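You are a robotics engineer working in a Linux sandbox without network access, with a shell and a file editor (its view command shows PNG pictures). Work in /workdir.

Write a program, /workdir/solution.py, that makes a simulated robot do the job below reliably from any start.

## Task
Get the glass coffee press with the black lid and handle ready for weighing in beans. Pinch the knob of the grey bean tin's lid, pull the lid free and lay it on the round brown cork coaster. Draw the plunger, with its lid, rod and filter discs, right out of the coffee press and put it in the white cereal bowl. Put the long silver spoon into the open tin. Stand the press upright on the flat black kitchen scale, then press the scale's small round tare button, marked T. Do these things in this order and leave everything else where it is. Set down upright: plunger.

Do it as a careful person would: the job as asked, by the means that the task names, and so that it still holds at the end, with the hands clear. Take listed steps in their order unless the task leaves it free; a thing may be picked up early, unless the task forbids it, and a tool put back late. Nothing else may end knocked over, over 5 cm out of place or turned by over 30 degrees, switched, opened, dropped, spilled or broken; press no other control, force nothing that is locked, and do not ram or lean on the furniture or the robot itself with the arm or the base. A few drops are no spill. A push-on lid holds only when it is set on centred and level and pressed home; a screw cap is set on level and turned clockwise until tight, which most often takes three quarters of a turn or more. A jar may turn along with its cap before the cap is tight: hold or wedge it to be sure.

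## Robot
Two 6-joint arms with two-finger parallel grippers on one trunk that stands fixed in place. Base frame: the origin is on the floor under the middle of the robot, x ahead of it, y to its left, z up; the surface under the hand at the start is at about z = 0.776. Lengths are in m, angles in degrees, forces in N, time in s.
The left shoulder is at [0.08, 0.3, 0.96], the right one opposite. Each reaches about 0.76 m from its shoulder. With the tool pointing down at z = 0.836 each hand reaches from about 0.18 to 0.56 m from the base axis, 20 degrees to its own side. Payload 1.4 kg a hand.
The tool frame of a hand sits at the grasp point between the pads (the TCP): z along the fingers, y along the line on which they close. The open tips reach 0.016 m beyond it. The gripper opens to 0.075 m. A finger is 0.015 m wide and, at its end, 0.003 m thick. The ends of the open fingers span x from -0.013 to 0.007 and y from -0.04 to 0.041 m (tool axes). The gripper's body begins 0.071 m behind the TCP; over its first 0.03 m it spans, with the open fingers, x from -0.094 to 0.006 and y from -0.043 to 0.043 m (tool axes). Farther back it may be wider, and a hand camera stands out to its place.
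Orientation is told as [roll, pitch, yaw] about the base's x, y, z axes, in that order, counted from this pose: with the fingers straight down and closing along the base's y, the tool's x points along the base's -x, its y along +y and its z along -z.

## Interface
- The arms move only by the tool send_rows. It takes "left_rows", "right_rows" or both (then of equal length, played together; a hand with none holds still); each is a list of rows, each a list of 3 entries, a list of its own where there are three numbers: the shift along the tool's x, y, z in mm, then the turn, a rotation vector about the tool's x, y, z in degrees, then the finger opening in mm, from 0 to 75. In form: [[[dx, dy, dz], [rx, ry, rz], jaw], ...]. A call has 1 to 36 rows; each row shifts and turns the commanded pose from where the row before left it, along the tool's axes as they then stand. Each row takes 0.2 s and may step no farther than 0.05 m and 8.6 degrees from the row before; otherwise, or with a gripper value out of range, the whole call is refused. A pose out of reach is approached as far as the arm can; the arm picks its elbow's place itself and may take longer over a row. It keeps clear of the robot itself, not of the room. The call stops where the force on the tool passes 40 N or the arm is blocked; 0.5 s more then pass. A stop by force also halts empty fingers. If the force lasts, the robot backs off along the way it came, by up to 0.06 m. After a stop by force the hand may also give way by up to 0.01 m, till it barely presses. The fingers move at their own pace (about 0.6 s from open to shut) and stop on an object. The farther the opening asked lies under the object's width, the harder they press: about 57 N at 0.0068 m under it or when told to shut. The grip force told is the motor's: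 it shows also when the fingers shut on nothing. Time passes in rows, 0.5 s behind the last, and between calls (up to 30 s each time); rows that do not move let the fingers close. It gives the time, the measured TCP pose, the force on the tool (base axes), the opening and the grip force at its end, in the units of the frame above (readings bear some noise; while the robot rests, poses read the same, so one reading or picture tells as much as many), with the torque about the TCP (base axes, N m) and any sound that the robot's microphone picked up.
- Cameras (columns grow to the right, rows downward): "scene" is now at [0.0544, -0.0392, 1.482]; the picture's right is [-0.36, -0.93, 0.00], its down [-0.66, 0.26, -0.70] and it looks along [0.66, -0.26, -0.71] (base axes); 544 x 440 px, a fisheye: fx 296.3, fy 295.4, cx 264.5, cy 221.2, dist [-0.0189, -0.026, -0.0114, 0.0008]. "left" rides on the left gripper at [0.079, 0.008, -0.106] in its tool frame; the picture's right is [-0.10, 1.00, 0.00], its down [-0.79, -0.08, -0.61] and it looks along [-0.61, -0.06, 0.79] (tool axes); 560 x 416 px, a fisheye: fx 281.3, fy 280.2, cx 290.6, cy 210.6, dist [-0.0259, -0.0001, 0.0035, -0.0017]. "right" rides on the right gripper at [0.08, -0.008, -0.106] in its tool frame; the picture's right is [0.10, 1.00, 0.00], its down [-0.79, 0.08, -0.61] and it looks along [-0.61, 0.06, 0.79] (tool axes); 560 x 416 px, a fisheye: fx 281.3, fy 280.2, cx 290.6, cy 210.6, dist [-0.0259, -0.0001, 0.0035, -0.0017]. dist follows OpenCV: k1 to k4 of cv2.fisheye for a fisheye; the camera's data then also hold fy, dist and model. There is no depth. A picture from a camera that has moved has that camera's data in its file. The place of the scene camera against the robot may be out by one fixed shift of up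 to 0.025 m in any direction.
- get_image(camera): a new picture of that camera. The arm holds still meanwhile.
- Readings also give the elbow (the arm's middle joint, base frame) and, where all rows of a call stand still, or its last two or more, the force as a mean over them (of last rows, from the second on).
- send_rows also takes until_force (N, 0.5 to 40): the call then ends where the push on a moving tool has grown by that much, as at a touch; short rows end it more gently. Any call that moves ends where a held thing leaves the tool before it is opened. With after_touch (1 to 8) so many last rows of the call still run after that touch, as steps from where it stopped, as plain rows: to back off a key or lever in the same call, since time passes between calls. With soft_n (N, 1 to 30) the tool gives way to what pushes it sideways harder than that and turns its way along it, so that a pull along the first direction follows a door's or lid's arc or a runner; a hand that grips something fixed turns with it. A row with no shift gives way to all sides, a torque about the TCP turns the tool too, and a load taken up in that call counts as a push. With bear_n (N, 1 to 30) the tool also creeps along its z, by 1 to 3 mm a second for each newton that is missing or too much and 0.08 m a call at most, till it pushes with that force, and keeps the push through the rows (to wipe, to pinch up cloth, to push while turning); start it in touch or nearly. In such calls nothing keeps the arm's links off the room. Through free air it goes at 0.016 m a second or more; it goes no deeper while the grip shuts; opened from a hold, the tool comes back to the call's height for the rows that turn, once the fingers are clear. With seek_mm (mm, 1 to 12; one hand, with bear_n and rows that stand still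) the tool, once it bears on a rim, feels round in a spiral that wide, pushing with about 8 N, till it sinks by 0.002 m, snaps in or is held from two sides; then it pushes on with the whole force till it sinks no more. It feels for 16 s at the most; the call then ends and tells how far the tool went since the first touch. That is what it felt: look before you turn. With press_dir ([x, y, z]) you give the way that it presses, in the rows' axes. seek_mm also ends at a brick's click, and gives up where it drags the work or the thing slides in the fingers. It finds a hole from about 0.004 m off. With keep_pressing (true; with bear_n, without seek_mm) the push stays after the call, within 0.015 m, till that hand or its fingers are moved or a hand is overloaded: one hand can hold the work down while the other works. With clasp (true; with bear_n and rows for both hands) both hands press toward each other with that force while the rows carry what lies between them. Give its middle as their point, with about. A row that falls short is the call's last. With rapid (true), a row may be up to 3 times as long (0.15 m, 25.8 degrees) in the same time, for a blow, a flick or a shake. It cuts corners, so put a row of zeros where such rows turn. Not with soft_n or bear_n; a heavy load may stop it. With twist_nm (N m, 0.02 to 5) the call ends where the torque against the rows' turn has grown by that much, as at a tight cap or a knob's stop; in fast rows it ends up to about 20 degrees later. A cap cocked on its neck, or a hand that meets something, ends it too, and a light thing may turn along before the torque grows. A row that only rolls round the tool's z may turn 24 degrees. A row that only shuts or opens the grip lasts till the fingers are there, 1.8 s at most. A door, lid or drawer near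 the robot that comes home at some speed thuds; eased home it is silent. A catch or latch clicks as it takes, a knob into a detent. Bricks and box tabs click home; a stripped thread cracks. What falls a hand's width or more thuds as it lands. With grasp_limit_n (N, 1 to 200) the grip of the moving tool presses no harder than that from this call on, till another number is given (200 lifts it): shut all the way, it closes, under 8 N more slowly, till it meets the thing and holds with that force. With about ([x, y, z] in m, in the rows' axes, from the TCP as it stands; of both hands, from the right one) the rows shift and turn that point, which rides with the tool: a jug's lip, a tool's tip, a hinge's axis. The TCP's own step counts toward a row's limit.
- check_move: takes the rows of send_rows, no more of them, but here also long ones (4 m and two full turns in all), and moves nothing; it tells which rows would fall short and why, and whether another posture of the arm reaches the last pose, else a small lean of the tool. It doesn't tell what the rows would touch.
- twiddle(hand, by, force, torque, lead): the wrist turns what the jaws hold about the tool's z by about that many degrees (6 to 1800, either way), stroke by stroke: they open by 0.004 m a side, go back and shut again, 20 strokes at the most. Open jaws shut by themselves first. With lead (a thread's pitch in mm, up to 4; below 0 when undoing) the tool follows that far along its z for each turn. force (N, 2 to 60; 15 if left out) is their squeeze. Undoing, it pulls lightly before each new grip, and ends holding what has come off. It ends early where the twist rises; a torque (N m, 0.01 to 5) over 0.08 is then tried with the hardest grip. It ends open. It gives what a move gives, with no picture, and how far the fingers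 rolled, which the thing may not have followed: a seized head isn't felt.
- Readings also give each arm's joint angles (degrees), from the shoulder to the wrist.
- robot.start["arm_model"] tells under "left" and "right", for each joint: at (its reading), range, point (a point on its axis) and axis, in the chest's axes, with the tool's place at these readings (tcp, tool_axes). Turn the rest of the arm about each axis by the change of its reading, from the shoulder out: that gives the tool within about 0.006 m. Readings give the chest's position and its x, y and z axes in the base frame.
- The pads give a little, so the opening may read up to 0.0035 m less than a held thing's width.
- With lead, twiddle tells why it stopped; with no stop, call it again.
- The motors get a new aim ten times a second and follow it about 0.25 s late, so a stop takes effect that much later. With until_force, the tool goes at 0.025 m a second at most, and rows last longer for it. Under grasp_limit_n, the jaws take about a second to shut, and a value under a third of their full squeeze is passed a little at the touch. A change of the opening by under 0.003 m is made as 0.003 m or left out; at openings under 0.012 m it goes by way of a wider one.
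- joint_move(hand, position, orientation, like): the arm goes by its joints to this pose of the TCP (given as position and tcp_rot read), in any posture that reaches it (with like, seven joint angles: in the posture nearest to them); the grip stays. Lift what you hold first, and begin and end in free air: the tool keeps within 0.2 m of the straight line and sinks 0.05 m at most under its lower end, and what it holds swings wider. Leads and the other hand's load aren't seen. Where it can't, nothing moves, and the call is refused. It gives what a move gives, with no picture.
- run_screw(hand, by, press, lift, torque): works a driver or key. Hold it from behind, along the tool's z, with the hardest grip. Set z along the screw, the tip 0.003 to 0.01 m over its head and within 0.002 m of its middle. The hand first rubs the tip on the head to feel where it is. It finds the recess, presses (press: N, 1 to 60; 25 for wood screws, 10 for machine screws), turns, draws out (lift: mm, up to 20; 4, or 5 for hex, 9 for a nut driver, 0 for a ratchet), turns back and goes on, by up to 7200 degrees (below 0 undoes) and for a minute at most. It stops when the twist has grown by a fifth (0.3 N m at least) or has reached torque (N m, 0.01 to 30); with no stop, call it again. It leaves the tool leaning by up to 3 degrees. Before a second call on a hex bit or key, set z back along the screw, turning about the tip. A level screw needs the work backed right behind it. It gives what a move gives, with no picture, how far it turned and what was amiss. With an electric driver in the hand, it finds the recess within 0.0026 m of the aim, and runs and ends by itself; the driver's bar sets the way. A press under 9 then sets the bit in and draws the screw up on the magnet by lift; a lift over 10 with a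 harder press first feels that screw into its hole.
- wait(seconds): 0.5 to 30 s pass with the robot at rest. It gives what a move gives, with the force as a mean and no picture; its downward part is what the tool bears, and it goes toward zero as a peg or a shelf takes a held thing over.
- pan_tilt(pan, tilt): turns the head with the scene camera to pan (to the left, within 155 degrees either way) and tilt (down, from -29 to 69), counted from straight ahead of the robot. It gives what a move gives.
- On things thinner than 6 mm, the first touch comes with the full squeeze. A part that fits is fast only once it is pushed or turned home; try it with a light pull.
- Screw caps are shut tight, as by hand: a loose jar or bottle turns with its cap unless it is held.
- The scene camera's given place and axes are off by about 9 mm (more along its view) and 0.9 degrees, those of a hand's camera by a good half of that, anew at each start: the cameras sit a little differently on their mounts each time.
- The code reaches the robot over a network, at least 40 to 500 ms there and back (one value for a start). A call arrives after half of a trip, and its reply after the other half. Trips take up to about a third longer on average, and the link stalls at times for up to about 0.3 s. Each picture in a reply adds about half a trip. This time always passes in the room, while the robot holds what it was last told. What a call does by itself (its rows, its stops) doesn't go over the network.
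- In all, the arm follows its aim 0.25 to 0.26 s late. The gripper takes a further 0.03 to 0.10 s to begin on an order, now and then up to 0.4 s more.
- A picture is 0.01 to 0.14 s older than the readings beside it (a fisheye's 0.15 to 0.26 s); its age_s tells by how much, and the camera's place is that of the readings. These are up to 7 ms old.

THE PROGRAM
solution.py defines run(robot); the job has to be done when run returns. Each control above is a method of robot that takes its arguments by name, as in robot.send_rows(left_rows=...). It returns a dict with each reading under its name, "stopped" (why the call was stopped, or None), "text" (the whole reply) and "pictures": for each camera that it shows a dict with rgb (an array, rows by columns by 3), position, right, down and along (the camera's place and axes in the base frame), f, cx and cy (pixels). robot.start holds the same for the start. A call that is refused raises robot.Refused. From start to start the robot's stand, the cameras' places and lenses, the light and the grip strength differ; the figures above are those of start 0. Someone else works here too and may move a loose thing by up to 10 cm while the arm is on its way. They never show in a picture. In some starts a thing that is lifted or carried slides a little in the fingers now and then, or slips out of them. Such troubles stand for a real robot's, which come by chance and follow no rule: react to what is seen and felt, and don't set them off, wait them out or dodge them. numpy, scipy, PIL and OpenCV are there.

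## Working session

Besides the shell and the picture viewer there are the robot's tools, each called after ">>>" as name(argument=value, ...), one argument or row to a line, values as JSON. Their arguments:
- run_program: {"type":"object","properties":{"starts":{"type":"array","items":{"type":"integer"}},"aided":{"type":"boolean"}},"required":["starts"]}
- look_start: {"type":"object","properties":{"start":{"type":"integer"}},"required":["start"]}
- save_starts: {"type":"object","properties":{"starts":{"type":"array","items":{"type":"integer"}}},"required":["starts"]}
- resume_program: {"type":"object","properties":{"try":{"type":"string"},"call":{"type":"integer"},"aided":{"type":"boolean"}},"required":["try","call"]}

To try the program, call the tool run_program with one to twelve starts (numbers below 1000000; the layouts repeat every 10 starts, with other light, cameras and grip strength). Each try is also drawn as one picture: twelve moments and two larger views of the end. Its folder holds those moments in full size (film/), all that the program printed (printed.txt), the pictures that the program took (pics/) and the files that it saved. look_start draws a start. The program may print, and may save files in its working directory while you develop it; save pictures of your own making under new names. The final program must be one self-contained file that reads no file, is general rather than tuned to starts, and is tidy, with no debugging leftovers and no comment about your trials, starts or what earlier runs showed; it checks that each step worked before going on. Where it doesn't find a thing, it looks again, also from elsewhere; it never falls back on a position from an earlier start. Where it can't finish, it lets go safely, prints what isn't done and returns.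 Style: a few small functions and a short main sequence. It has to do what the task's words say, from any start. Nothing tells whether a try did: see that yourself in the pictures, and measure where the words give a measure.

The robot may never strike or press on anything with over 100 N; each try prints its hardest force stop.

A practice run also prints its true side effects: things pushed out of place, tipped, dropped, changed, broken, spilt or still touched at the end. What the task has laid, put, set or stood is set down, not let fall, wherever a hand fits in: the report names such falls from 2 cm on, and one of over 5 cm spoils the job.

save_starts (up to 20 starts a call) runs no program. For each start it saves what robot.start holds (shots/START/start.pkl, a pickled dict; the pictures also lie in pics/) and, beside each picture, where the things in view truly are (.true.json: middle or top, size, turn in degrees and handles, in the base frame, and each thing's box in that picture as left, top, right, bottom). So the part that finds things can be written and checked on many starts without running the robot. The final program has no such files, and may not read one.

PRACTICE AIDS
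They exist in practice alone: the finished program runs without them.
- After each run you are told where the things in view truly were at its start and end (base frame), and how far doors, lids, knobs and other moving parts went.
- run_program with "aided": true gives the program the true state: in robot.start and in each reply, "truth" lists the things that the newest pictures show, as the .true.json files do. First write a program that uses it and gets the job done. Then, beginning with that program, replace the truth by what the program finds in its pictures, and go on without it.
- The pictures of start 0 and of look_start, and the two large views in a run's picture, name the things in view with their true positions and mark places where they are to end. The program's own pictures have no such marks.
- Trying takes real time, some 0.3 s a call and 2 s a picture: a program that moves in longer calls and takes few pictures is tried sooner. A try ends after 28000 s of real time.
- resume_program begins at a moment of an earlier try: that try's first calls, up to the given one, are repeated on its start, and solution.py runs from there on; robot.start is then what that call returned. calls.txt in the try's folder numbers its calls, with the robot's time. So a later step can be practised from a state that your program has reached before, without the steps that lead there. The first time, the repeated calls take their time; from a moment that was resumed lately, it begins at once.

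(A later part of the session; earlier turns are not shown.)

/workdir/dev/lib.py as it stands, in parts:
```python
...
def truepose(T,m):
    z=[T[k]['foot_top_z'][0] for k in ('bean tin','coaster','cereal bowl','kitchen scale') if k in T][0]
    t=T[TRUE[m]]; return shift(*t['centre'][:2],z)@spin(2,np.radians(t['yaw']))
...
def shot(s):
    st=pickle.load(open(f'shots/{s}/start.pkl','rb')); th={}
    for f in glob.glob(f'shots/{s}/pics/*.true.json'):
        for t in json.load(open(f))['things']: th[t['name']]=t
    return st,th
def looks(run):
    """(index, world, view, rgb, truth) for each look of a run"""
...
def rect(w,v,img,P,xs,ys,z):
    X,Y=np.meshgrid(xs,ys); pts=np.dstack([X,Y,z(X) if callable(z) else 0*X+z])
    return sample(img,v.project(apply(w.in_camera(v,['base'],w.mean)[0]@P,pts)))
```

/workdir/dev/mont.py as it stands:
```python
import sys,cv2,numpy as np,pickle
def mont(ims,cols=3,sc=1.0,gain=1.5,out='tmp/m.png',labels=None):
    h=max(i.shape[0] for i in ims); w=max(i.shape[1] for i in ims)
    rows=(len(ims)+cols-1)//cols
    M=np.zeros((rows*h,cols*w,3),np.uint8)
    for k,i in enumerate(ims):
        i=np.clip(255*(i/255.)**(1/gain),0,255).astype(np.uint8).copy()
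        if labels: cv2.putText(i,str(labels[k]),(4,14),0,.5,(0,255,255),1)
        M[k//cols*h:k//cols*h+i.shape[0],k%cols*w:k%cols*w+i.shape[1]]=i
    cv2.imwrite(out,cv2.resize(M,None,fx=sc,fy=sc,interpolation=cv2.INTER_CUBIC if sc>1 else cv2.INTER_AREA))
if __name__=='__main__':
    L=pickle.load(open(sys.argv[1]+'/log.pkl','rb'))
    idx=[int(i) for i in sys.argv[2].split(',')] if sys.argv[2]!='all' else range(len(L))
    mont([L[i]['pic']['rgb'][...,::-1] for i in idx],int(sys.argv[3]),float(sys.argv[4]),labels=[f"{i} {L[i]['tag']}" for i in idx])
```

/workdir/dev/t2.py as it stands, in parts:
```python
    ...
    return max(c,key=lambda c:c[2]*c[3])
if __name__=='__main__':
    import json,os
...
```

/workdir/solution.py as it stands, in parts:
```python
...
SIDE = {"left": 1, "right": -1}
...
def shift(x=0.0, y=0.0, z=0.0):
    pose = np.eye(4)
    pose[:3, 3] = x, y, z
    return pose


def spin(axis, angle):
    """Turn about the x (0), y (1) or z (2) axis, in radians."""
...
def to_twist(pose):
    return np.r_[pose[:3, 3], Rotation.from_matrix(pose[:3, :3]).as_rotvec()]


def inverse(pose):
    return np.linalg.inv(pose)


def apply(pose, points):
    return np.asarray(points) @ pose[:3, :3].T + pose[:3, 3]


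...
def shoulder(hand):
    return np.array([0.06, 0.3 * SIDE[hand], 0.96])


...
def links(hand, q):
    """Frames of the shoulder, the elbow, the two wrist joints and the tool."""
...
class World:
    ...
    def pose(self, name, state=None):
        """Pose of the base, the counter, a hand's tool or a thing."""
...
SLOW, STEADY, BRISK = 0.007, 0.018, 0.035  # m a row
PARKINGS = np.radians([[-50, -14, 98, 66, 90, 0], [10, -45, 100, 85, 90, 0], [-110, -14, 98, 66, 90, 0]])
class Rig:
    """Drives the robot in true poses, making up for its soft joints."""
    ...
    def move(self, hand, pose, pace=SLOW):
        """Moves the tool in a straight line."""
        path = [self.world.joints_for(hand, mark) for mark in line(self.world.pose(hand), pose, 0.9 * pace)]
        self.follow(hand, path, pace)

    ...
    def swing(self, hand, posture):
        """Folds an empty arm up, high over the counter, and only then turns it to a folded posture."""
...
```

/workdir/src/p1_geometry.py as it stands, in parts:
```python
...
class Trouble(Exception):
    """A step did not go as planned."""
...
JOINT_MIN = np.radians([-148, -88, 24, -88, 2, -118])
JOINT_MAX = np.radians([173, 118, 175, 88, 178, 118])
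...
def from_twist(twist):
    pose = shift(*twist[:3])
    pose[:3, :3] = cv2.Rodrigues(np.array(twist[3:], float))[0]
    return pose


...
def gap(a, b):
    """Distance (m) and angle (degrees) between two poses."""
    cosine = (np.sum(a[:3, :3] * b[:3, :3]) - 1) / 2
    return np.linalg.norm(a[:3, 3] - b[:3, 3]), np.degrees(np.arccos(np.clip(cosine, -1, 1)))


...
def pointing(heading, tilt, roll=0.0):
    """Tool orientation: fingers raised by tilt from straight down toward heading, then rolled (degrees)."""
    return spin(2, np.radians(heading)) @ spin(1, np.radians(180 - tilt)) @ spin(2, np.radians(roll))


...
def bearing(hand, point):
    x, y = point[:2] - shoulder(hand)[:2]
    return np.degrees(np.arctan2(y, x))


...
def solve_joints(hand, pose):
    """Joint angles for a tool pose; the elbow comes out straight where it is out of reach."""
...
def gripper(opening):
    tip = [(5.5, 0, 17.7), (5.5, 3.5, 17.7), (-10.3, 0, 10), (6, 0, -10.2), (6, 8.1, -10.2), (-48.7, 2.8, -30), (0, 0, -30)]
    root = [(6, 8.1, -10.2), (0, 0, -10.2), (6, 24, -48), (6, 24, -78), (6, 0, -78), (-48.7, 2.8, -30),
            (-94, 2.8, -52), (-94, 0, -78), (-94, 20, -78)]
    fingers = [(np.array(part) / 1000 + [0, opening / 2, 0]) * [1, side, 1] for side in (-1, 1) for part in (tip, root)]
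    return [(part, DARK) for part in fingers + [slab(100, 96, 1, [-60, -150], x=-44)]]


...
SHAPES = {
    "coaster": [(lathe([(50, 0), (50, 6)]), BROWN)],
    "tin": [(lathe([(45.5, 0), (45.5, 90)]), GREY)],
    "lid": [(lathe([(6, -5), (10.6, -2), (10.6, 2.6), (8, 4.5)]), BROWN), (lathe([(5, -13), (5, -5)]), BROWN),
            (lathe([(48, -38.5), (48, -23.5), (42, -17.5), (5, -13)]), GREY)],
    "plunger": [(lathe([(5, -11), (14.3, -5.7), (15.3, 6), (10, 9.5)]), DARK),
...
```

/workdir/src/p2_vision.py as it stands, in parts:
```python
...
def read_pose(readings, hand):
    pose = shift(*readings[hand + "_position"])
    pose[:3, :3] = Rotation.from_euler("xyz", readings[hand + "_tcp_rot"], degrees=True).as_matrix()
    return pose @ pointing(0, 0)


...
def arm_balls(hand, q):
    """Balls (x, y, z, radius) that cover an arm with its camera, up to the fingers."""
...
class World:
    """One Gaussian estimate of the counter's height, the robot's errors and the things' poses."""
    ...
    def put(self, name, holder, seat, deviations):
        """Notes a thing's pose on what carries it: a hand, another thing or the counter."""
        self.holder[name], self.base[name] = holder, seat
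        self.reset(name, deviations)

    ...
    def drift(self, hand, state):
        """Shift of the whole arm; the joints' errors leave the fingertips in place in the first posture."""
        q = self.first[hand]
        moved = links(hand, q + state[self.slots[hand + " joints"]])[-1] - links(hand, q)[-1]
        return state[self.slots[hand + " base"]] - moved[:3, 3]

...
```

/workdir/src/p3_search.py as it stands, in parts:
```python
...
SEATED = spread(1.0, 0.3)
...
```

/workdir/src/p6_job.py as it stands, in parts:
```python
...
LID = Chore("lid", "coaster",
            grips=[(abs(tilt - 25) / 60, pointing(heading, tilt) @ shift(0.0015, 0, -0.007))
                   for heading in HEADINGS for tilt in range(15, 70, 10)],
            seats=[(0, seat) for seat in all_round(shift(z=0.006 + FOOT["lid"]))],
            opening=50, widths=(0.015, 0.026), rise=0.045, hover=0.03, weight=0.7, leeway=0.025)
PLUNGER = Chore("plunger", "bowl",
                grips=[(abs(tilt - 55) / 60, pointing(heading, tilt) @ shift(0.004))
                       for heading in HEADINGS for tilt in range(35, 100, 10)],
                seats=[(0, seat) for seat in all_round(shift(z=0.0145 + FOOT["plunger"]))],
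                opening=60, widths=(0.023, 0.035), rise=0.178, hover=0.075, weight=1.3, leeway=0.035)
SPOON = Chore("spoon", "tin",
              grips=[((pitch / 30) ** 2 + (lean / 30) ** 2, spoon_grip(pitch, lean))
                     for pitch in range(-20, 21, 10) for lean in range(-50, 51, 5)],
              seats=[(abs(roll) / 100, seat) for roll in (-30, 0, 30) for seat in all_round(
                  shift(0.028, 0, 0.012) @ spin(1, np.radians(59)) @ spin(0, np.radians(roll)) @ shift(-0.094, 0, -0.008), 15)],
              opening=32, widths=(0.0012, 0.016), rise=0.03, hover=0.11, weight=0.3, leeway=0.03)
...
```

View /workdir/tmp/m.png

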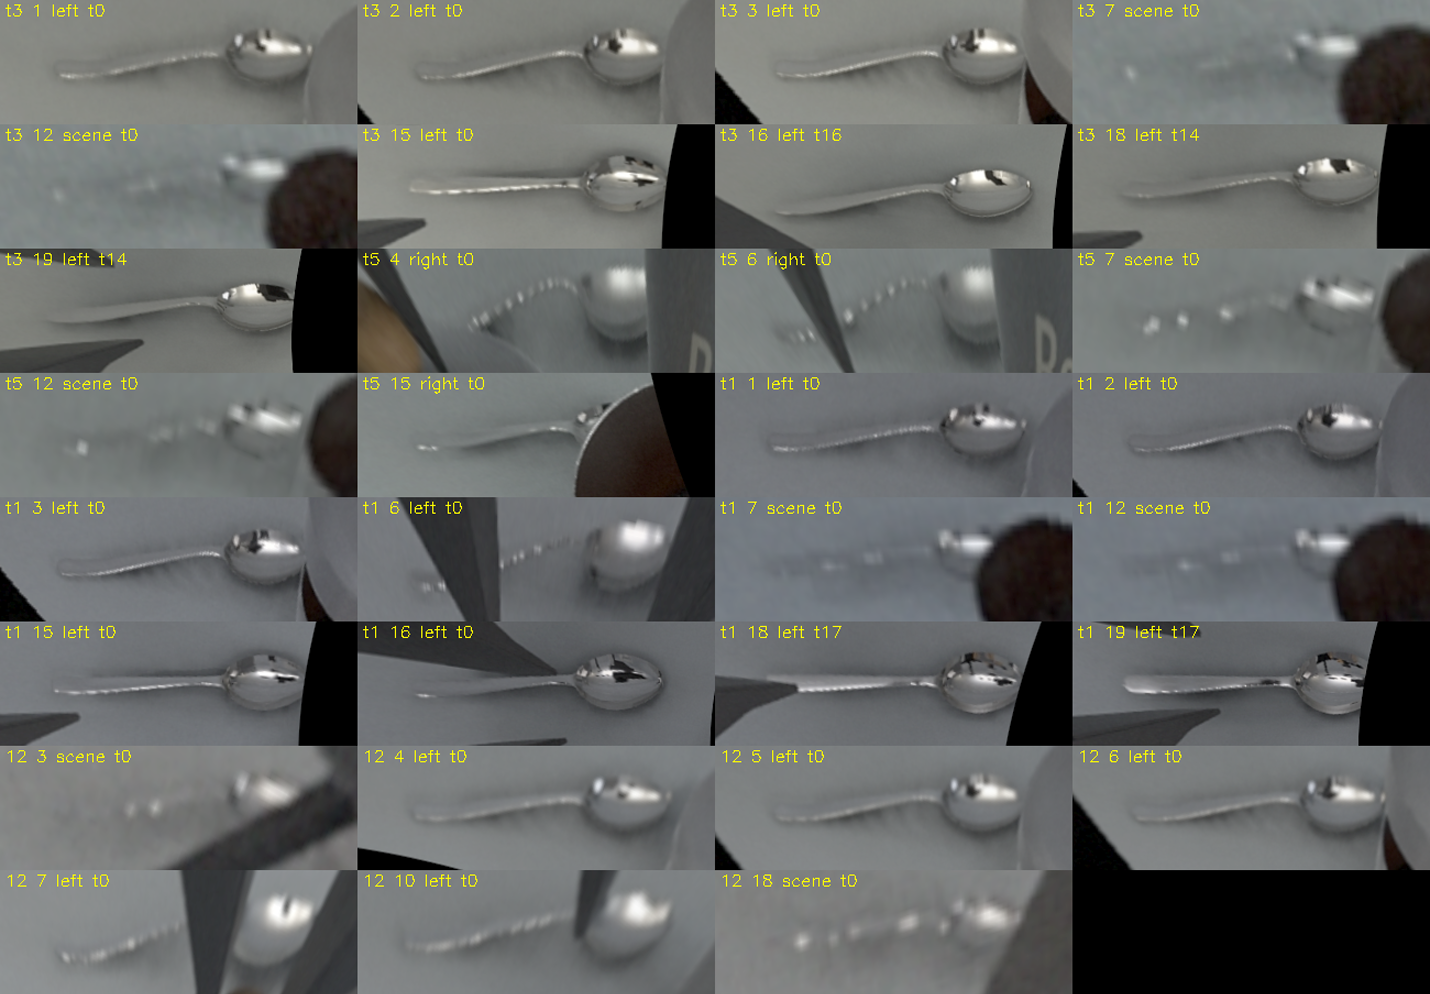

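```bash
cd /workdir && cat > /tmp/a.py <<'E'
import sys; sys.path.insert(0,'dev')
from lib import *
cam=np.array([.079,0,-.106]); ax=np.array([-.61,0,.79]); dn=np.array([-.79,0,-.61])
for q in ([0,45,35,80,55,100],[0,45,35,80,125,100],[0,40,40,75,125,100],[0,35,45,75,120,100],[0,35,45,70,115,105],[0,30,50,75,110,105],[0,35,45,70,105,105],[0,38,42,65,105,110]):
    T=links('left',np.radians(q))[-1]; c=apply(T,cam)-shoulder('left')*[1,1,0]-[0,0,.775]
    a=T[:3,:3]@ax; d=T[:3,:3]@dn; r=np.cross(d,a)
    print(q,'cam',np.round(c,2),'nadir in pic (right,down) deg',np.round(np.degrees([np.arctan2(-r[2],-a[2]),np.arctan2(-d[2],-a[2])])),'down dir',np.round(d,2),'tip',np.round(T[:3,3]-shoulder('left')*[1,1,0]-[0,0,.775],2))
E
OMP_NUM_THREADS=1 python /tmp/a.py
cat > dev/e9.py <<'E'

def run(robot):
    rig=Rig(robot); w=rig.world; h='left'
    for hand in SIDE: rig.move(hand, shift(z=0.15) @ w.pose(hand) @ spin(1, -0.2), BRISK)
    rig.swing('right',PARKINGS[0])
    import re
    def probe(qa,qb,n1=10,n2=26):
        qa,qb=np.radians(qa),np.radians(qb)
        qs=[*np.linspace(rig.aim[h],qa,n1+1),*np.linspace(qa,qb,n2+1)[1:]]
        P=[links(h,q)[-1] for q in qs]; tw=[to_twist(inverse(a)@b) for a,b in zip(P,P[1:])]
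        try: r=robot.check_move(left_rows=[[(1000*t[:3]).tolist(),np.degrees(t[3:]).tolist(),50] for t in tw])
        except robot.Refused as e: print('refused',e); return
        m=re.search(r'row (\d+): ([^;]*)',r['text'])
        if m: print(np.round(np.degrees(qs[int(m[1])])).astype(int),m[1],m[2][:50])
        else: print(np.round(np.degrees(qb)).astype(int),'OK',r['text'][:40])
    for az in (-100,-70,-40,0,25,50,75):
        rig.swing(h,np.radians([az,-5,100,60,90,0]))
        probe([az,0,120,30,90,0],[az,-78,120,30,90,0])
        if az in (-70,0,50):
            probe([az,-10,150,-33,90,0],[az,-10,178,-33,90,0])
            probe([az,-10,150,-33,141,26],[az,-10,178,-33,141,26])
            probe([az,-10,140,20,90,0],[az,-10,178,20,90,0])
            probe([az,20,140,-60,90,0],[az,20,178,-60,90,0])
E
cat src/p[1-5]*.py dev/e9.py > solution.py
```

```text
[0, 45, 35, 80, 55, 100] cam [ 0.48 -0.13  0.43] nadir in pic (right,down) deg [14. -0.] down dir [-0.15  0.99  0.  ] tip [ 0.51 -0.13  0.3 ]
[0, 45, 35, 80, 125, 100] cam [ 0.52 -0.06  0.3 ] nadir in pic (right,down) deg [ 53. -69.] down dir [-0.45  0.29  0.84] tip [0.53 0.06 0.25]
[0, 40, 40, 75, 125, 100] cam [ 0.52 -0.06  0.32] nadir in pic (right,down) deg [ 58. -68.] down dir [-0.52  0.29  0.8 ] tip [0.53 0.06 0.28]
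[0, 35, 45, 75, 120, 100] cam [ 0.5  -0.07  0.34] nadir in pic (right,down) deg [ 51. -63.] down dir [-0.51  0.37  0.77] tip [0.51 0.05 0.29]
[0, 35, 45, 70, 115, 105] cam [ 0.52 -0.08  0.36] nadir in pic (right,down) deg [ 50. -54.] down dir [-0.61  0.43  0.66] tip [0.53 0.03 0.3 ]
[0, 30, 50, 75, 110, 105] cam [ 0.48 -0.09  0.37] nadir in pic (right,down) deg [ 41. -50.] down dir [-0.54  0.51  0.67] tip [0.5  0.02 0.3 ]
[0, 35, 45, 70, 105, 105] cam [ 0.51 -0.1   0.38] nadir in pic (right,down) deg [ 42. -44.] down dir [-0.57  0.58  0.58] tip [0.53 0.   0.3 ]
[0, 38, 42, 65, 105, 110] cam [ 0.54 -0.1   0.39] nadir in pic (right,down) deg [ 44. -38.] down dir [-0.67  0.56  0.49] tip [0.57 0.   0.3 ]
```

>>> run_program(
  starts=[5],
  aided=true,
)

```text
start 5: the program ran to its end; ended at 25 s after 37 calls; force stops 0; side effects: none; picture: runs/015_start5/film.png
truly, at the start (base frame, m): bean tin middle [0.591, -0.162, 0.827], turned -91.0 degrees; plunger middle [0.586, -0.382, 0.905], turned -91.0 degrees; cereal bowl middle [0.612, -0.563, 0.816], turned -91.0 degrees; spoon middle [0.674, -0.034, 0.791], turned -91.0 degrees; coffee press middle [0.585, -0.409, 0.869], turned -91.0 degrees; kitchen scale pan top [0.825, -0.317, 0.8], turned -91.0 degrees; lid middle [0.591, -0.162, 0.88], turned -91.0 degrees; coaster middle [0.508, -0.04, 0.785], turned -91.0 degrees; clear plastic bag middle [0.702, 0.365, 0.783], its own corners [[0.558, 0.511, 0.784], [0.591, 0.188, 0.783], [0.847, 0.214, 0.785], [0.815, 0.537, 0.784]], 100% lying open; kitchen scale middle [0.807, -0.317, 0.791], turned -91.0 degrees; saucer middle [0.64, 0.632, 0.793], turned -11.0 degrees
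truly, at the end (base frame, m): bean tin middle [0.591, -0.162, 0.827], turned -91.0 degrees; plunger middle [0.586, -0.382, 0.905], turned -91.0 degrees; cereal bowl middle [0.612, -0.563, 0.816], turned -91.0 degrees; spoon middle [0.674, -0.034, 0.791], turned -91.0 degrees; coffee press middle [0.585, -0.409, 0.869], turned -91.0 degrees; kitchen scale pan top [0.825, -0.317, 0.8], turned -91.0 degrees; coaster middle [0.508, -0.04, 0.785], turned -91.0 degrees
[-100  -78  120   30   90    0] OK every row is in reach
[-70 -72 120  30  90   0] 34 the arm would meet the robot's body
[-70 -10 167 -33  90   0] 26 the arm would meet the robot's body
[-70 -10 170 -33 141  26] 29 the arm would meet the robot's body
[-70 -10 155  20  90   0] 20 the arm would meet the robot's body
[-70  20 169 -60  90   0] 30 the arm would meet the robot's body
[-40 -78 120  30  90   0] OK every row is in reach
[  0 -78 120  30  90   0] OK every row is in reach
[  0 -10 173 -33  90   0] 31 the arm would meet the robot's body
[  0 -10 176 -33 141  26] 34 the arm would meet the robot's body
[  0 -10 158  20  90   0] 22 the arm would meet the robot's body
[  0  20 174 -60  90   0] 33 the arm would meet the robot's body
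[ 25 -78 120  30  90   0] OK every row is in reach
[ 50 -78 120  30  90   0] OK every row is in reach
[ 50 -10 164 -33  90   0] 23 the arm would meet the robot's body
[ 50 -10 167 -33 141  26] 26 the arm would meet the robot's body
[ 50 -10 149  20  90   0] 16 the arm would meet the robot's body
[ 50  20 165 -60  90   0] 27 the arm would meet the robot's body
[ 75 -78 120  30  90   0] OK every row is in reach
```

```bash
cd /workdir && cat runs/015_start5/printed.txt | cut -c1-150
```

```text
[-100  -78  120   30   90    0] OK every row is in reach
[-70 -72 120  30  90   0] 34 the arm would meet the robot's body
[-70 -10 167 -33  90   0] 26 the arm would meet the robot's body
[-70 -10 170 -33 141  26] 29 the arm would meet the robot's body
[-70 -10 155  20  90   0] 20 the arm would meet the robot's body
[-70  20 169 -60  90   0] 30 the arm would meet the robot's body
[-40 -78 120  30  90   0] OK every row is in reach
[  0 -78 120  30  90   0] OK every row is in reach
[  0 -10 173 -33  90   0] 31 the arm would meet the robot's body
[  0 -10 176 -33 141  26] 34 the arm would meet the robot's body
[  0 -10 158  20  90   0] 22 the arm would meet the robot's body
[  0  20 174 -60  90   0] 33 the arm would meet the robot's body
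[ 25 -78 120  30  90   0] OK every row is in reach
[ 50 -78 120  30  90   0] OK every row is in reach
[ 50 -10 164 -33  90   0] 23 the arm would meet the robot's body
[ 50 -10 167 -33 141  26] 26 the arm would meet the robot's body
[ 50 -10 149  20  90   0] 16 the arm would meet the robot's body
[ 50  20 165 -60  90   0] 27 the arm would meet the robot's body
[ 75 -78 120  30  90   0] OK every row is in reach
```

```bash
cd /workdir && cat > /tmp/a.py <<'E'
import sys; sys.path.insert(0,'dev')
from lib import *
for q in ([-70,-10,167,-33,90,0],[-70,-10,170,-33,141,26],[-70,-10,155,20,90,0],[-70,20,169,-60,90,0],[0,-10,173,-33,90,0],[0,-10,158,20,90,0],[0,20,174,-60,90,0],[50,-10,164,-33,90,0],[50,-10,167,-33,141,26],[50,-10,149,20,90,0],[50,20,165,-60,90,0],[-69,-21,147,32,92,1],[22,23,139,-54,83,8],[21,13,149,-54,81,8],[32,5,164,-61,124,15],[-69,-10,150,19,92,1]):
    b=arm_balls('left',np.radians(q))[9:]; d=b[:,:3]-shoulder('left')
    print(q,'r',np.round(1000*(np.hypot(d[:,0],d[:,1])-b[:,3])).astype(int),'z',np.round(1000*d[:,2]).astype(int),'sph',int(1000*(np.linalg.norm(d+[0,0,.04],axis=1)-b[:,3]).min()))
E
OMP_NUM_THREADS=1 python /tmp/a.py
```

```text
[-70, -10, 167, -33, 90, 0] r [ 83 181 144 184 184 211 129 148] z [  58   70   17   -6  -40   -1 -118  -85] sph 116
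[-70, -10, 170, -33, 141, 26] r [ 72 171 131 160 161 177 140 149] z [  50   58    6   -9  -42    3 -133  -97] sph 103
[-70, -10, 155, 20, 90, 0] r [122 204 141 157 133 179  47  83] z [ 94  39  22 -16 -48 -36 -55 -42] sph 48
[-70, 20, 169, -60, 90, 0] r [ 89 188 147 184 181 211 120 142] z [  -3    1  -50  -75 -110  -73 -180 -149] sph 94
[0, -10, 173, -33, 90, 0] r [ 61 160 118 154 151 182  89 111] z [  43   45   -4  -30  -65  -29 -134 -103] sph 90
[0, -10, 158, 20, 90, 0] r [113 192 128 143 117 164  30  67] z [ 84  25  12 -27 -58 -48 -59 -48] sph 33
[0, 20, 174, -60, 90, 0] r [ 67 166 120 155 150 183  83 107] z [  -4   -9  -56  -83 -119  -84 -181 -152] sph 72
[50, -10, 164, -33, 90, 0] r [ 93 190 157 197 199 224 149 166] z [  66   84   28    7  -27   14 -108  -74] sph 130
[50, -10, 167, -33, 141, 26] r [ 83 181 144 174 176 190 161 167] z [  58   70   17    2  -29   16 -123  -86] sph 116
[50, -10, 149, 20, 90, 0] r [138 225 165 185 164 209  79 114] z [114  69  45   8 -25  -8 -43 -27] sph 79
[50, 20, 165, -60, 90, 0] r [107 205 167 206 206 233 150 169] z [  -1   10  -44  -67 -101  -62 -177 -144] sph 111
[-69, -21, 147, 32, 92, 1] r [117 205 145 166 145 190  61  95] z [151 107  82  45  12  30  -8   9] sph 66
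[22, 23, 139, -54, 83, 8] r [214 304 284 328 337 353 307 316] z [  29   68    6   -7  -37    8 -132  -95] sph 222
[21, 13, 149, -54, 81, 8] r [170 261 241 284 293 309 262 271] z [  43   82   20    8  -23   22 -117  -81] sph 185
[32, 5, 164, -61, 124, 15] r [107 197 177 216 225 234 213 217] z [  34   73   11    1  -29   17 -127  -90] sph 124
[-69, -10, 150, 19, 92, 1] r [136 223 162 182 161 206  77 111] z [111  65  42   4 -29 -12 -47 -31] sph 77
```

```bash
cd /workdir && awk '/GRIP spoon/{f++} f==1' runs/014_start1/out.txt | cut -c1-150; awk '/GRIP spoon/{f++} /GRIP press/{f++} f==1' runs/014_start5/out.txt | grep -v 'scene' | cut -c1-150 | head -20; cat > /tmp/a.py <<'E'
import sys; sys.path.insert(0,'dev')
from lib import *
ims=[];lab=[]
for r in ('014_start3','014_start5','014_start1'):
    k=0;j=0
    for n,w,v,rgb,T in looks('runs/'+r):
        if v.camera=='scene' and w.holder.get('lid')=='coaster':
            if w.holder.get('spoon')=='tin':
                k+=1
                if k>1: continue
            else:
                j+=1
                if j>1: continue
            ims.append(rect(w,v,rgb,w.pose('tin')@spin(2,-np.pi/2),np.arange(-.08,.08,.0008),np.arange(.08,-.08,-.0008),.09)[...,::-1]); lab.append(f'{r[-2:]} {n}')
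mont(ims,6,1,labels=lab)
E
OMP_NUM_THREADS=1 python /tmp/a.py
```

```text
GRIP spoon left z [-0.    0.17 -0.98] cpu 17
    . reach 68 l 131.9 err [-5  0 -1] 0.3 lag [-0.2 -2.6  4.3 -2.2  0.2 -0.4] Fz 0.3 w 0.0324 q [ 6 54 40 77 89 89]
  look 15 left left:0.81/111 lid:0.82/135(1,6,0) coaster:0.00/0(2,6,0) 
  spoon 0.44 (-1,16,-1 y6)
    . reach 70 l 134.1 err [2 2 2] 0.4 lag [-0.1 -0.7 -0.7  0.5  0.5 -0.2] Fz 1.2 w 0.0324 q [ 6 58 50 62 89 89]
  look 16 left left:0.77/111 lid:0.84/77(1,6,0) coaster:0.00/2(1,6,0) 
  spoon 0.25 (-3,-20,-1 y-2)
    !! 72 {'left hand out of reach, approached as far as the arm can': "row 13 (row 13: the arm can't take that pose from this posture; short by 0.01 
TROUBLE left hand out of reach, approached as far as the arm can
  look 17 scene lid:0.70/135(1,6,0) plunger:0.80/95(1,2,-2 t1/2) press:0.85/181(1,2,-1 y0) scale:0.81/98(2,5,0 y0) tin:0.69/95(2,4,0) bowl:0.93/53(1,2
GRIP spoon right z [-0.34  0.6  -0.72] cpu 14
    . reach 71 r 122.2 err [0 3 0] 0.4 lag [ 0.3 -0.5  0.4  0.2 -0.   0.2] Fz 0.4 w 0.0318 q [ 28  41  81  15  91 -68]
  look 15 right right:0.74/111 lid:0.89/132(4,7,-1) tin:0.96/43(5,5,-1) coaster:0.95/41(3,7,-1) 
  spoon 0.08 (6,5,-2 y0)
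    . reach 73 r 124.0 err [-1  2  1] 0.3 lag [ 0.4 -0.6  0.   0.1  0.1 -0.2] Fz -0.1 w 0.0318 q [ 28  60  61  17  91 -67]
  look 16 right right:0.80/112 lid:0.92/60(4,7,-1) tin:0.89/31(5,5,-1) 
  spoon 0.00 (5,5,-2 y0)
    . move 75 r 126.9 err [ 2 -2  9] 0.8 lag [ 0.2 -1.5  0.7 -0.3  0.3 -0.1] Fz 1.4 w 0.0318 q [ 28  72  43  22  92 -67]
    . settle 78 r 129.7 err [5 1 8] 1.7 lag [ 0.2 -2.3 -0.7 -1.3  2.  -1. ] Fz 6.4 w 0.0318 q [ 28  72  43  21  92 -68]
    . set_jaw 79 r 131.3 0 lag [ 0.1 -2.1 -0.9 -1.   1.9 -0.9] Fz 2.8 w 0.0015 q [ 28  73  43  21  92 -67]
    . bear 80 r 132.2 0.3 lag [ 0.2 -2.1 -0.  -2.2  2.  -1. ] Fz 4.5 w 0.0015 q [ 28  72  43  20  92 -68]
    . move 81 r 134.2 err [-3 -2 -8] 0.9 lag [ 0.2  0.5  2.4 -1.3  0.3  0.1] Fz -2.0 w 0.0015 q [ 28  70  42  25  92 -67]
  look 17 right lid:0.64/43(3,6,-1) tin:0.29/24w0.35(-4,1,-1) 
    . reach 83 r 139.3 err [ 1  0 -3] 0.4 lag [ 0.2  1.3 -0.7  1.1  0.2 -0.3] Fz -1.4 w 0.0015 q [ 13  22 110 -30  86  -6]
  look 18 right  
    . move 86 r 143.8 err [-2  1 -1] 0.3 lag [ 0.  -0.7 -0.   1.2 -0.2  0.4] Fz 1.4 w 0.0015 q [ 14  36 114 -48  86  -6]
    . settle 86 r 143.8 err [-2  1 -1] 0.3 lag [ 0.  -0.7 -0.   1.2 -0.2  0.4] Fz 1.4 w 0.0015 q [ 14  36 114 -48  86  -6]
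    . move 87 r 145.3 err [ 0 -1  4] 0.4 lag [ 0.1 -1.   0.2  1.   0.2  0.3] Fz 2.2 w 0.0015 q [ 13  39 114 -51  86  -6]
    . bear 88 r 146.3 0.0 lag [ 0.2 -0.9  0.1  0.5  0.2  0.2] Fz 1.9 w 0.0015 q [ 13  39 114 -51  86  -6]
    . set_jaw 90 r 148.8 12.5 lag [ 0.  -0.   0.1  0.1 -0.1  0. ] Fz -0.1 w 0.0126 q [ 13  39 114 -51  86  -6]
```

View /workdir/tmp/m.png

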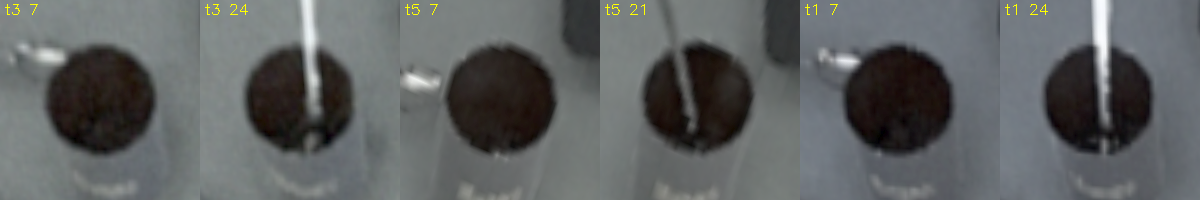

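```bash
cd /workdir && cat > /tmp/a.py <<'E'
import sys; sys.path.insert(0,'dev')
from lib import *
for r,i,h in (('014_start1',72,'left'),):
    L=pickle.load(open(f'runs/{r}/log.pkl','rb'))
    for k in range(67,80): print(k,L[k][0],L[k][3]['spoon']['centre'],L[k][3]['spoon']['yaw'],L[k][3]['spoon']['tilt'],L[k][2].get('left_position'),L[k][2].get('left_joint angles'))
    P=read_pose(L[i-2][2],h)
    for k,row in enumerate(L[i][1][h+'_rows']):
        P=P@from_twist(np.r_[np.array(row[0])/1000,np.radians(row[1])]); q=solve_joints(h,P)
        if (k%2==0): print(k+1,np.round(np.degrees(q)),np.round(P[:3,3],3))
E
OMP_NUM_THREADS=1 python /tmp/a.py
```

```text
67 joint_move [0.596, 0.189, 0.788] -95.0 0 [0.3374, 0.2707, 1.0703] [5.7, -13.3, 0.0, 97.7, 65.7, 89.5, -0.2]
68 send_rows [0.596, 0.189, 0.788] -95.0 0 [0.5709, 0.1976, 0.9251] [6.1, 53.8, 0.0, 39.6, 77.3, 89.0, 88.7]
69 get_image [0.596, 0.189, 0.788] -95.0 0 None None
70 send_rows [0.623, 0.233, 0.788] -97.0 2 [0.5875, 0.1986, 0.8419] [5.8, 58.4, 0.0, 50.1, 61.9, 88.8, 88.5]
71 get_image [0.624, 0.233, 0.788] -97.0 0 None None
72 send_rows [0.624, 0.233, 0.788] -97.0 0 [0.6172, 0.238, 0.7979] [1.0, 78.7, 0.0, 20.1, 73.0, 86.8, 81.5]
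73 send_rows [0.612, 0.235, 0.788] -90.0 17 [0.3376, 0.2969, 1.0654] [0.9, -11.1, 0.0, 96.3, 68.0, 90.4, -0.2]
74 joint_move [0.612, 0.235, 0.788] -90.0 17 [0.238, 0.513, 1.0715] [-49.9, -13.5, 0.0, 97.6, 65.9, 90.4, 0.1]
75 pan_tilt [0.612, 0.235, 0.788] -90.0 17 [0.2381, 0.513, 1.0715] [-49.9, -13.5, 0.0, 97.6, 65.9, 90.4, 0.1]
76 get_image [0.612, 0.235, 0.788] -90.0 17 None None
77 send_rows [0.612, 0.235, 0.788] -90.0 17 [0.2371, 0.5109, 1.0714] [-49.8, -14.1, 0.0, 98.0, 66.0, 90.4, 0.1]
78 joint_move [0.612, 0.235, 0.788] -90.0 17 [0.338, 0.3026, 1.0713] [-0.9, -13.8, 0.0, 98.0, 65.5, 89.4, -0.3]
79 send_rows [0.612, 0.235, 0.788] -90.0 17 [0.5669, 0.2469, 0.9145] [-0.4, 34.1, 0.0, 80.2, 41.5, 85.3, 80.6]
1 [ 5. 59. 49. 62. 89. 88.] [0.591 0.202 0.843]
3 [ 5. 61. 46. 63. 89. 87.] [0.595 0.209 0.84 ]
5 [ 4. 63. 43. 64. 88. 86.] [0.6   0.216 0.832]
7 [ 3. 66. 39. 65. 88. 84.] [0.606 0.223 0.825]
9 [ 2. 69. 34. 67. 88. 83.] [0.612 0.23  0.818]
11 [ 1. 74. 27. 70. 88. 82.] [0.617 0.238 0.81 ]
13 [ 0. 84. 14. 79. 87. 81.] [0.601 0.245 0.775]
```

```bash
cd /workdir && cat > src/p4_plan.py <<'E'


# ---------------------------------------------------------------- planning

STANDOFF = 0.045
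DECK = [[0.06, y, 0.1, 0, 0.88] for y in np.linspace(-0.33, 0.33, 13)]
ARM_BASES = [[*shoulder(hand)[:2], 0.065, 0, 1.0] for hand in SIDE]


def cylinder(points):
    """The upright cylinder (x, y, radius, bottom, top) around some points."""
    low, high = points.min(0), points.max(0)
    middle = (low + high)[:2] / 2
    return [*middle, np.linalg.norm(points[:, :2] - middle, axis=1).max(), low[2], high[2]]


class Space:
    """Where one arm can go with what it holds, past the robot, the counter and all things but the spared ones."""

    def __init__(self, world, hand, opening, spared=()):
        self.world, self.hand = world, hand
        self.offsets, self.drift = world.mean[world.slots[hand + " joints"]], world.drift(hand, world.mean)
        cylinders = [[0, 0, 9, 0, world.counter], *DECK, *ARM_BASES]
        carried = [(a + b) / 2 for points, _ in gripper(opening / 1000)[:4]
                   for a, b in itertools.combinations_with_replacement(points, 2)]
        for name in set(world.things) - set(spared):
            if world.holder[name] == hand:
                carried += [apply(world.seat(name), points[::4]) for points, _ in SHAPES[name]]
            else:
                cylinders += [cylinder(apply(world.pose(name), points)) for points, _ in SHAPES[name]]
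        self.cylinders, self.points = np.array(cylinders), np.vstack(carried)

    def clearance(self, q):
        points = np.pad(apply(links(self.hand, q + self.offsets)[-1], self.points), ((0, 0), (0, 1)))
        balls = np.vstack([arm_balls(self.hand, q + self.offsets)[3:] + [0, 0, 0, 0.006], points])
        centres = balls[:, None, :3] + self.drift
        beside = np.linalg.norm(centres[..., :2] - self.cylinders[:, :2], axis=2) - self.cylinders[:, 2]
        beyond = np.maximum(self.cylinders[:, 3] - centres[..., 2], centres[..., 2] - self.cylinders[:, 4])
        distances = np.where(np.minimum(beside, beyond) > 0, np.hypot(beside, beyond), np.maximum(beside, beyond))
        return (distances - balls[:, 3:]).min()

    def cost(self, poses, give=0.0):
        """How awkward the worst of these tool poses is; infinite if one can't be taken, but for some give (m)."""
        worst = 0.0
        for pose in poses:
            q = solve_joints(self.hand, shift(*-self.drift) @ pose) - self.offsets
            room = np.minimum(q - JOINT_MIN, JOINT_MAX - q).min()
            if room < -8 * give or (clearance := self.clearance(q)) < -give:
                return np.inf
            twisted = 0.6 * np.cos(q[4]) ** 2 + 0.1 * q[5] ** 2
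            worst = max(worst, 3 * np.exp(-room / 0.15) + np.exp(-clearance / 0.01) + twisted)
        return worst

    def route(self, start, goal):
        """The shortest joint path that keeps clear, by way of raised postures if need be."""
        def detours(q):
            pose = links(self.hand, q)[-1]
            raised = [solve_joints(self.hand, shift(z=height) @ pose) for height in (0.04, 0.08, 0.14, 0.22)]
            leaning = [q - np.radians([0, angle, 0, 0, 0, 0]) for angle in (8, 16, 30)]
            return [q, *np.clip(raised + leaning, JOINT_MIN, JOINT_MAX)]

        def steps(path):
            for a, b in zip(path, path[1:]):
                yield from np.linspace(a, b, int(np.ceil(abs(b - a).max() / 0.05)) + 1)[1:]

        paths = sorted(([start, a, b, goal] for a in detours(start) for b in detours(goal)),
                       key=lambda path: np.linalg.norm(np.diff(path, axis=0), axis=1).sum())
        at_ends = min(self.clearance(start), self.clearance(goal)) - 0.002
        for needed, path in itertools.product((0.025, 0.008), paths):
            if all(self.clearance(q) > min(needed, at_ends) for q in steps(path)):
                return path[1:]
        raise Trouble(f"there is no free way for the {self.hand} arm")


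@dataclass
class Chore:
    """Moving one thing to its place."""
    thing: str
    place: str
    grips: list      # (cost, the tool's pose on the thing)
    seats: list      # (cost, the thing's pose on its place)
    opening: int     # mm, before and after the grip
    widths: tuple    # least and most opening (m) of a good grip
    rise: float      # lift that frees the thing
    hover: float     # height from which it is lowered
    weight: float    # N
    leeway: float    # how far from a seat it may end


def backed(pose, distance=STANDOFF):
    return pose @ shift(z=-distance)


def by_cost(option):
    return option[0]


def best_seat(space, chore, grip, give=0.0):
    """The easiest way to set the thing down with this grip: (cost, seat)."""
    place, options = space.world.pose(chore.place), []
    for cost, seat in chore.seats:
        tool = place @ seat @ grip
        options.append((cost + space.cost([tool, shift(z=chore.hover) @ tool, backed(tool)], give), seat))
    return min(options, key=by_cost)


def best_grip(world, chore, missed):
    """The hand and grip that suit both picking up and setting down, unlike those that have missed."""
    options, least, best, thing = [], np.inf, None, world.pose(chore.thing)
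    for hand in SIDE:
        here = Space(world, hand, 1000 * chore.widths[0], [chore.thing, world.holder[chore.thing]])
        there = Space(world, hand, 1000 * chore.widths[0], [chore.thing])
        for cost, grip in chore.grips:
            cost += sum(0.5 for other, old in missed if other == hand and gap(old, grip)[1] < 15)
            cost += here.cost([thing @ grip, backed(thing @ grip), shift(z=chore.rise) @ thing @ grip])
            options.append((cost, there, grip))
    for cost, there, grip in sorted(options, key=by_cost):
        if cost < least - 0.3 and (total := cost + best_seat(there, chore, grip)[0]) < least:
            least, best = total, (there.hand, grip)
    if best is None:
        raise Trouble(f"no arm reaches both the {chore.thing} and the {chore.place}")
    return best
E
cat > dev/t10.py <<'E'
from lib import *
def sg(flip,pitch,lean,x):
    z=np.interp(x,[-.075,.018],[.0015,.0165])
    grip = shift(x, 0, z) @ spin(0, np.radians(lean)) @ pointing(flip, pitch) @ shift(0.001)
    lowest = min(apply(grip, points)[:, 2].min() for points, _ in gripper(0.009)[:4])
    return backed(grip, (lowest - 0.001) / grip[2, 2])
par=[(f,p,l,x) for f,ps in ((180,(-20,-10,0,10,20,30,40)),(0,(20,30,40,50))) for p in ps for l in range(-55,56,5) for x in (-.02,-.04)]
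SPOON.grips=[((p/40)**2+(l/30)**2+(x<-.03)*.4,sg(f,p,l,x)) for f,p,l,x in par]
def mk(s):
    st,T=shot(s); w=World(st)
    t=T['bean tin'] if 'bean tin' in T else None
    if t is None: return None
    z=t['foot_top_z'][0]; w.mean[w.slots['counter']]=z
    F=shift(*t['centre'][:2])@spin(2,np.radians(t['yaw']+90))
    for n,(x,y) in dict(tin=(0,0),coaster=(-.085,.12),spoon=(.08,.13),press=(0,-.22),bowl=(.03,-.4),scale=(.22,-.15)).items():
        w.put(n,'counter',F@shift(x,y)@spin(2,-np.pi/2),SEATED)
    return w
if __name__=='__main__':
  rng=np.random.default_rng(0)
  for s in (0,1,2,3,4,5,6,7,8,9,11,12,27,34,45,54):
    out=[]
    for k in range(7):
        w=mk(s)
        if w is None: break
        w.put('lid','coaster',LID.seats[0][1],SEATED); w.put('plunger','bowl',PLUNGER.seats[0][1],SEATED)
        if k:
            a=np.radians([0,-30,0,30,60,90,150][k]); w.base['spoon']=w.base['spoon']@spin(2,np.pi/2+a)@shift(.09)@spin(2,-np.pi/2-a)
        t=time.time()
        try:
            h,g=best_grip(w,SPOON,[]); i=[j for j,(c,x) in enumerate(SPOON.grips) if x is g][0]
            out.append('%s%d/%d/%d/%d'%(h[0],*par[i][:3],-1000*par[i][3]))
        except Trouble: out.append('NONE r%.2f'%min(np.linalg.norm((w.pose('spoon')[:3,3]-shoulder(h))[:2]) for h in SIDE))
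    print(s,' | '.join(out),'%.1fs'%(time.time()-t),flush=True)
E
OMP_NUM_THREADS=1 python dev/t10.py
```

```text
0 l180/0/5/20 | l180/0/10/20 | l180/0/15/20 | l180/0/15/20 | l180/0/10/20 | l180/0/5/20 | l180/0/5/20 0.6s
1 l180/0/10/20 | l180/0/25/20 | l180/0/30/20 | l180/10/25/20 | l180/10/20/20 | l180/0/15/20 | l180/0/5/20 0.5s
2 l180/0/5/20 | l180/0/20/20 | l180/0/20/20 | l180/0/20/20 | l180/0/15/20 | l180/0/10/20 | l180/0/5/20 0.4s
3 l180/0/5/20 | l180/0/20/20 | l180/0/25/20 | l180/10/20/20 | l180/0/15/20 | l180/0/10/20 | l180/0/5/20 0.4s
4 l180/0/5/20 | l180/0/20/20 | l180/0/25/20 | l180/0/20/20 | l180/0/15/20 | l180/0/10/20 | l180/0/5/20 0.6s
5 l180/-10/35/20 | NONE r0.72 | NONE r0.75 | l180/0/55/40 | l180/-10/40/40 | l180/0/30/20 | r180/20/25/20 0.4s
6 l180/0/5/20 | l180/0/10/20 | l180/0/10/20 | l180/0/10/20 | l180/0/10/20 | l180/0/5/20 | l180/0/5/20 0.7s
7 l180/0/5/20 | l180/0/20/20 | l180/0/20/20 | l180/0/20/20 | l180/0/15/20 | l180/0/5/20 | l180/0/5/20 0.6s
8 l180/0/5/20 | l180/0/20/20 | l180/0/25/20 | l180/0/20/20 | l180/0/15/20 | l180/0/10/20 | l180/0/5/20 0.6s
9 l180/-10/40/40 | r180/30/40/40 | NONE r0.72 | r180/30/55/40 | l180/-10/50/40 | l180/0/35/40 | r180/20/20/20 0.4s
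11 l180/-10/40/40 | NONE r0.71 | NONE r0.74 | NONE r0.75 | l180/-10/50/40 | l180/0/35/40 | r180/20/25/20 0.3s
12 l180/-10/-5/20 | l180/-10/5/20 | l180/-10/5/20 | l180/0/5/20 | l180/0/5/20 | l180/0/5/20 | l180/-10/-5/20 1.1s
27 NONE r0.63 | r180/20/40/20 | r180/30/45/40 | NONE r0.71 | NONE r0.72 | NONE r0.70 | r180/20/35/20 0.2s
34 l180/-10/35/20 | l0/40/55/40 | l0/40/55/40 | l180/-10/50/40 | l180/-10/40/20 | l180/-10/30/20 | r180/20/30/20 0.4s
45 l180/-10/35/20 | NONE r0.72 | NONE r0.75 | l180/0/55/40 | l180/-10/40/40 | l180/0/30/20 | r180/20/25/20 0.4s
54 l180/-10/35/20 | l0/40/55/40 | l0/40/55/40 | l180/-10/50/40 | l180/-10/40/20 | l180/-10/30/20 | r180/20/30/20 0.4s
```

```bash
cd /workdir && cat > /tmp/a.py <<'E'
import sys; sys.path.insert(0,'dev')
from t10 import *
w=mk(27)
for n in w.things: print(n,np.round(w.pose(n)[:2,3],3),[(round(np.linalg.norm((w.pose(n)[:3,3]-shoulder(h))[:2]),2),round(bearing(h,w.pose(n)[:3,3]))) for h in SIDE],round(np.degrees(np.arctan2(w.pose(n)[1,0],w.pose(n)[0,0]))))
w.put('lid','coaster',LID.seats[0][1],SEATED); w.put('plunger','bowl',PLUNGER.seats[0][1],SEATED)
S=Space(w,'right',1,['spoon']); res=[]
for f,ps in ((180,range(-30,71,10)),(0,range(-30,61,10))):
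  for p in ps:
    for l in range(-55,56,5):
      for x in (-.02,-.04,-.06):
        g=sg(f,p,l,x); T=w.pose('spoon')@g; c=S.cost([T,backed(T),shift(z=.03)@T])
        if c<9: res.append((round(c,2),round(best_seat(S,SPOON,g)[0],2),f,p,l,x))
for r in sorted(res,key=lambda r:r[0]+r[1])[:8]: print(r)
print(len(res),sorted(res)[:4])
E
OMP_NUM_THREADS=1 python /tmp/a.py
```

```text
tin [ 0.539 -0.299] [(np.float64(0.77), -51), (np.float64(0.48), 0)] -133
coaster [ 0.559 -0.153] [(np.float64(0.67), -42), (np.float64(0.52), 16)] -133
spoon [ 0.686 -0.258] [(np.float64(0.84), -42), (np.float64(0.63), 4)] -133
press [ 0.389 -0.46 ] [(np.float64(0.83), -67), (np.float64(0.37), -26)] -133
bowl [ 0.288 -0.612] [(np.float64(0.94), -76), (np.float64(0.39), -54)] -133
scale [ 0.598 -0.559] [(np.float64(1.01), -58), (np.float64(0.6), -26)] -133
(np.float64(1.6), inf, 180, 50, 0, -0.02)
(np.float64(1.22), inf, 180, 50, 5, -0.02)
(np.float64(1.41), inf, 180, 50, 5, -0.04)
(np.float64(2.62), inf, 180, 50, 5, -0.06)
4 [(np.float64(1.22), inf, 180, 50, 5, -0.02), (np.float64(1.41), inf, 180, 50, 5, -0.04), (np.float64(1.6), inf, 180, 50, 0, -0.02), (np.float64(2.62), inf, 180, 50, 5, -0.06)]
```

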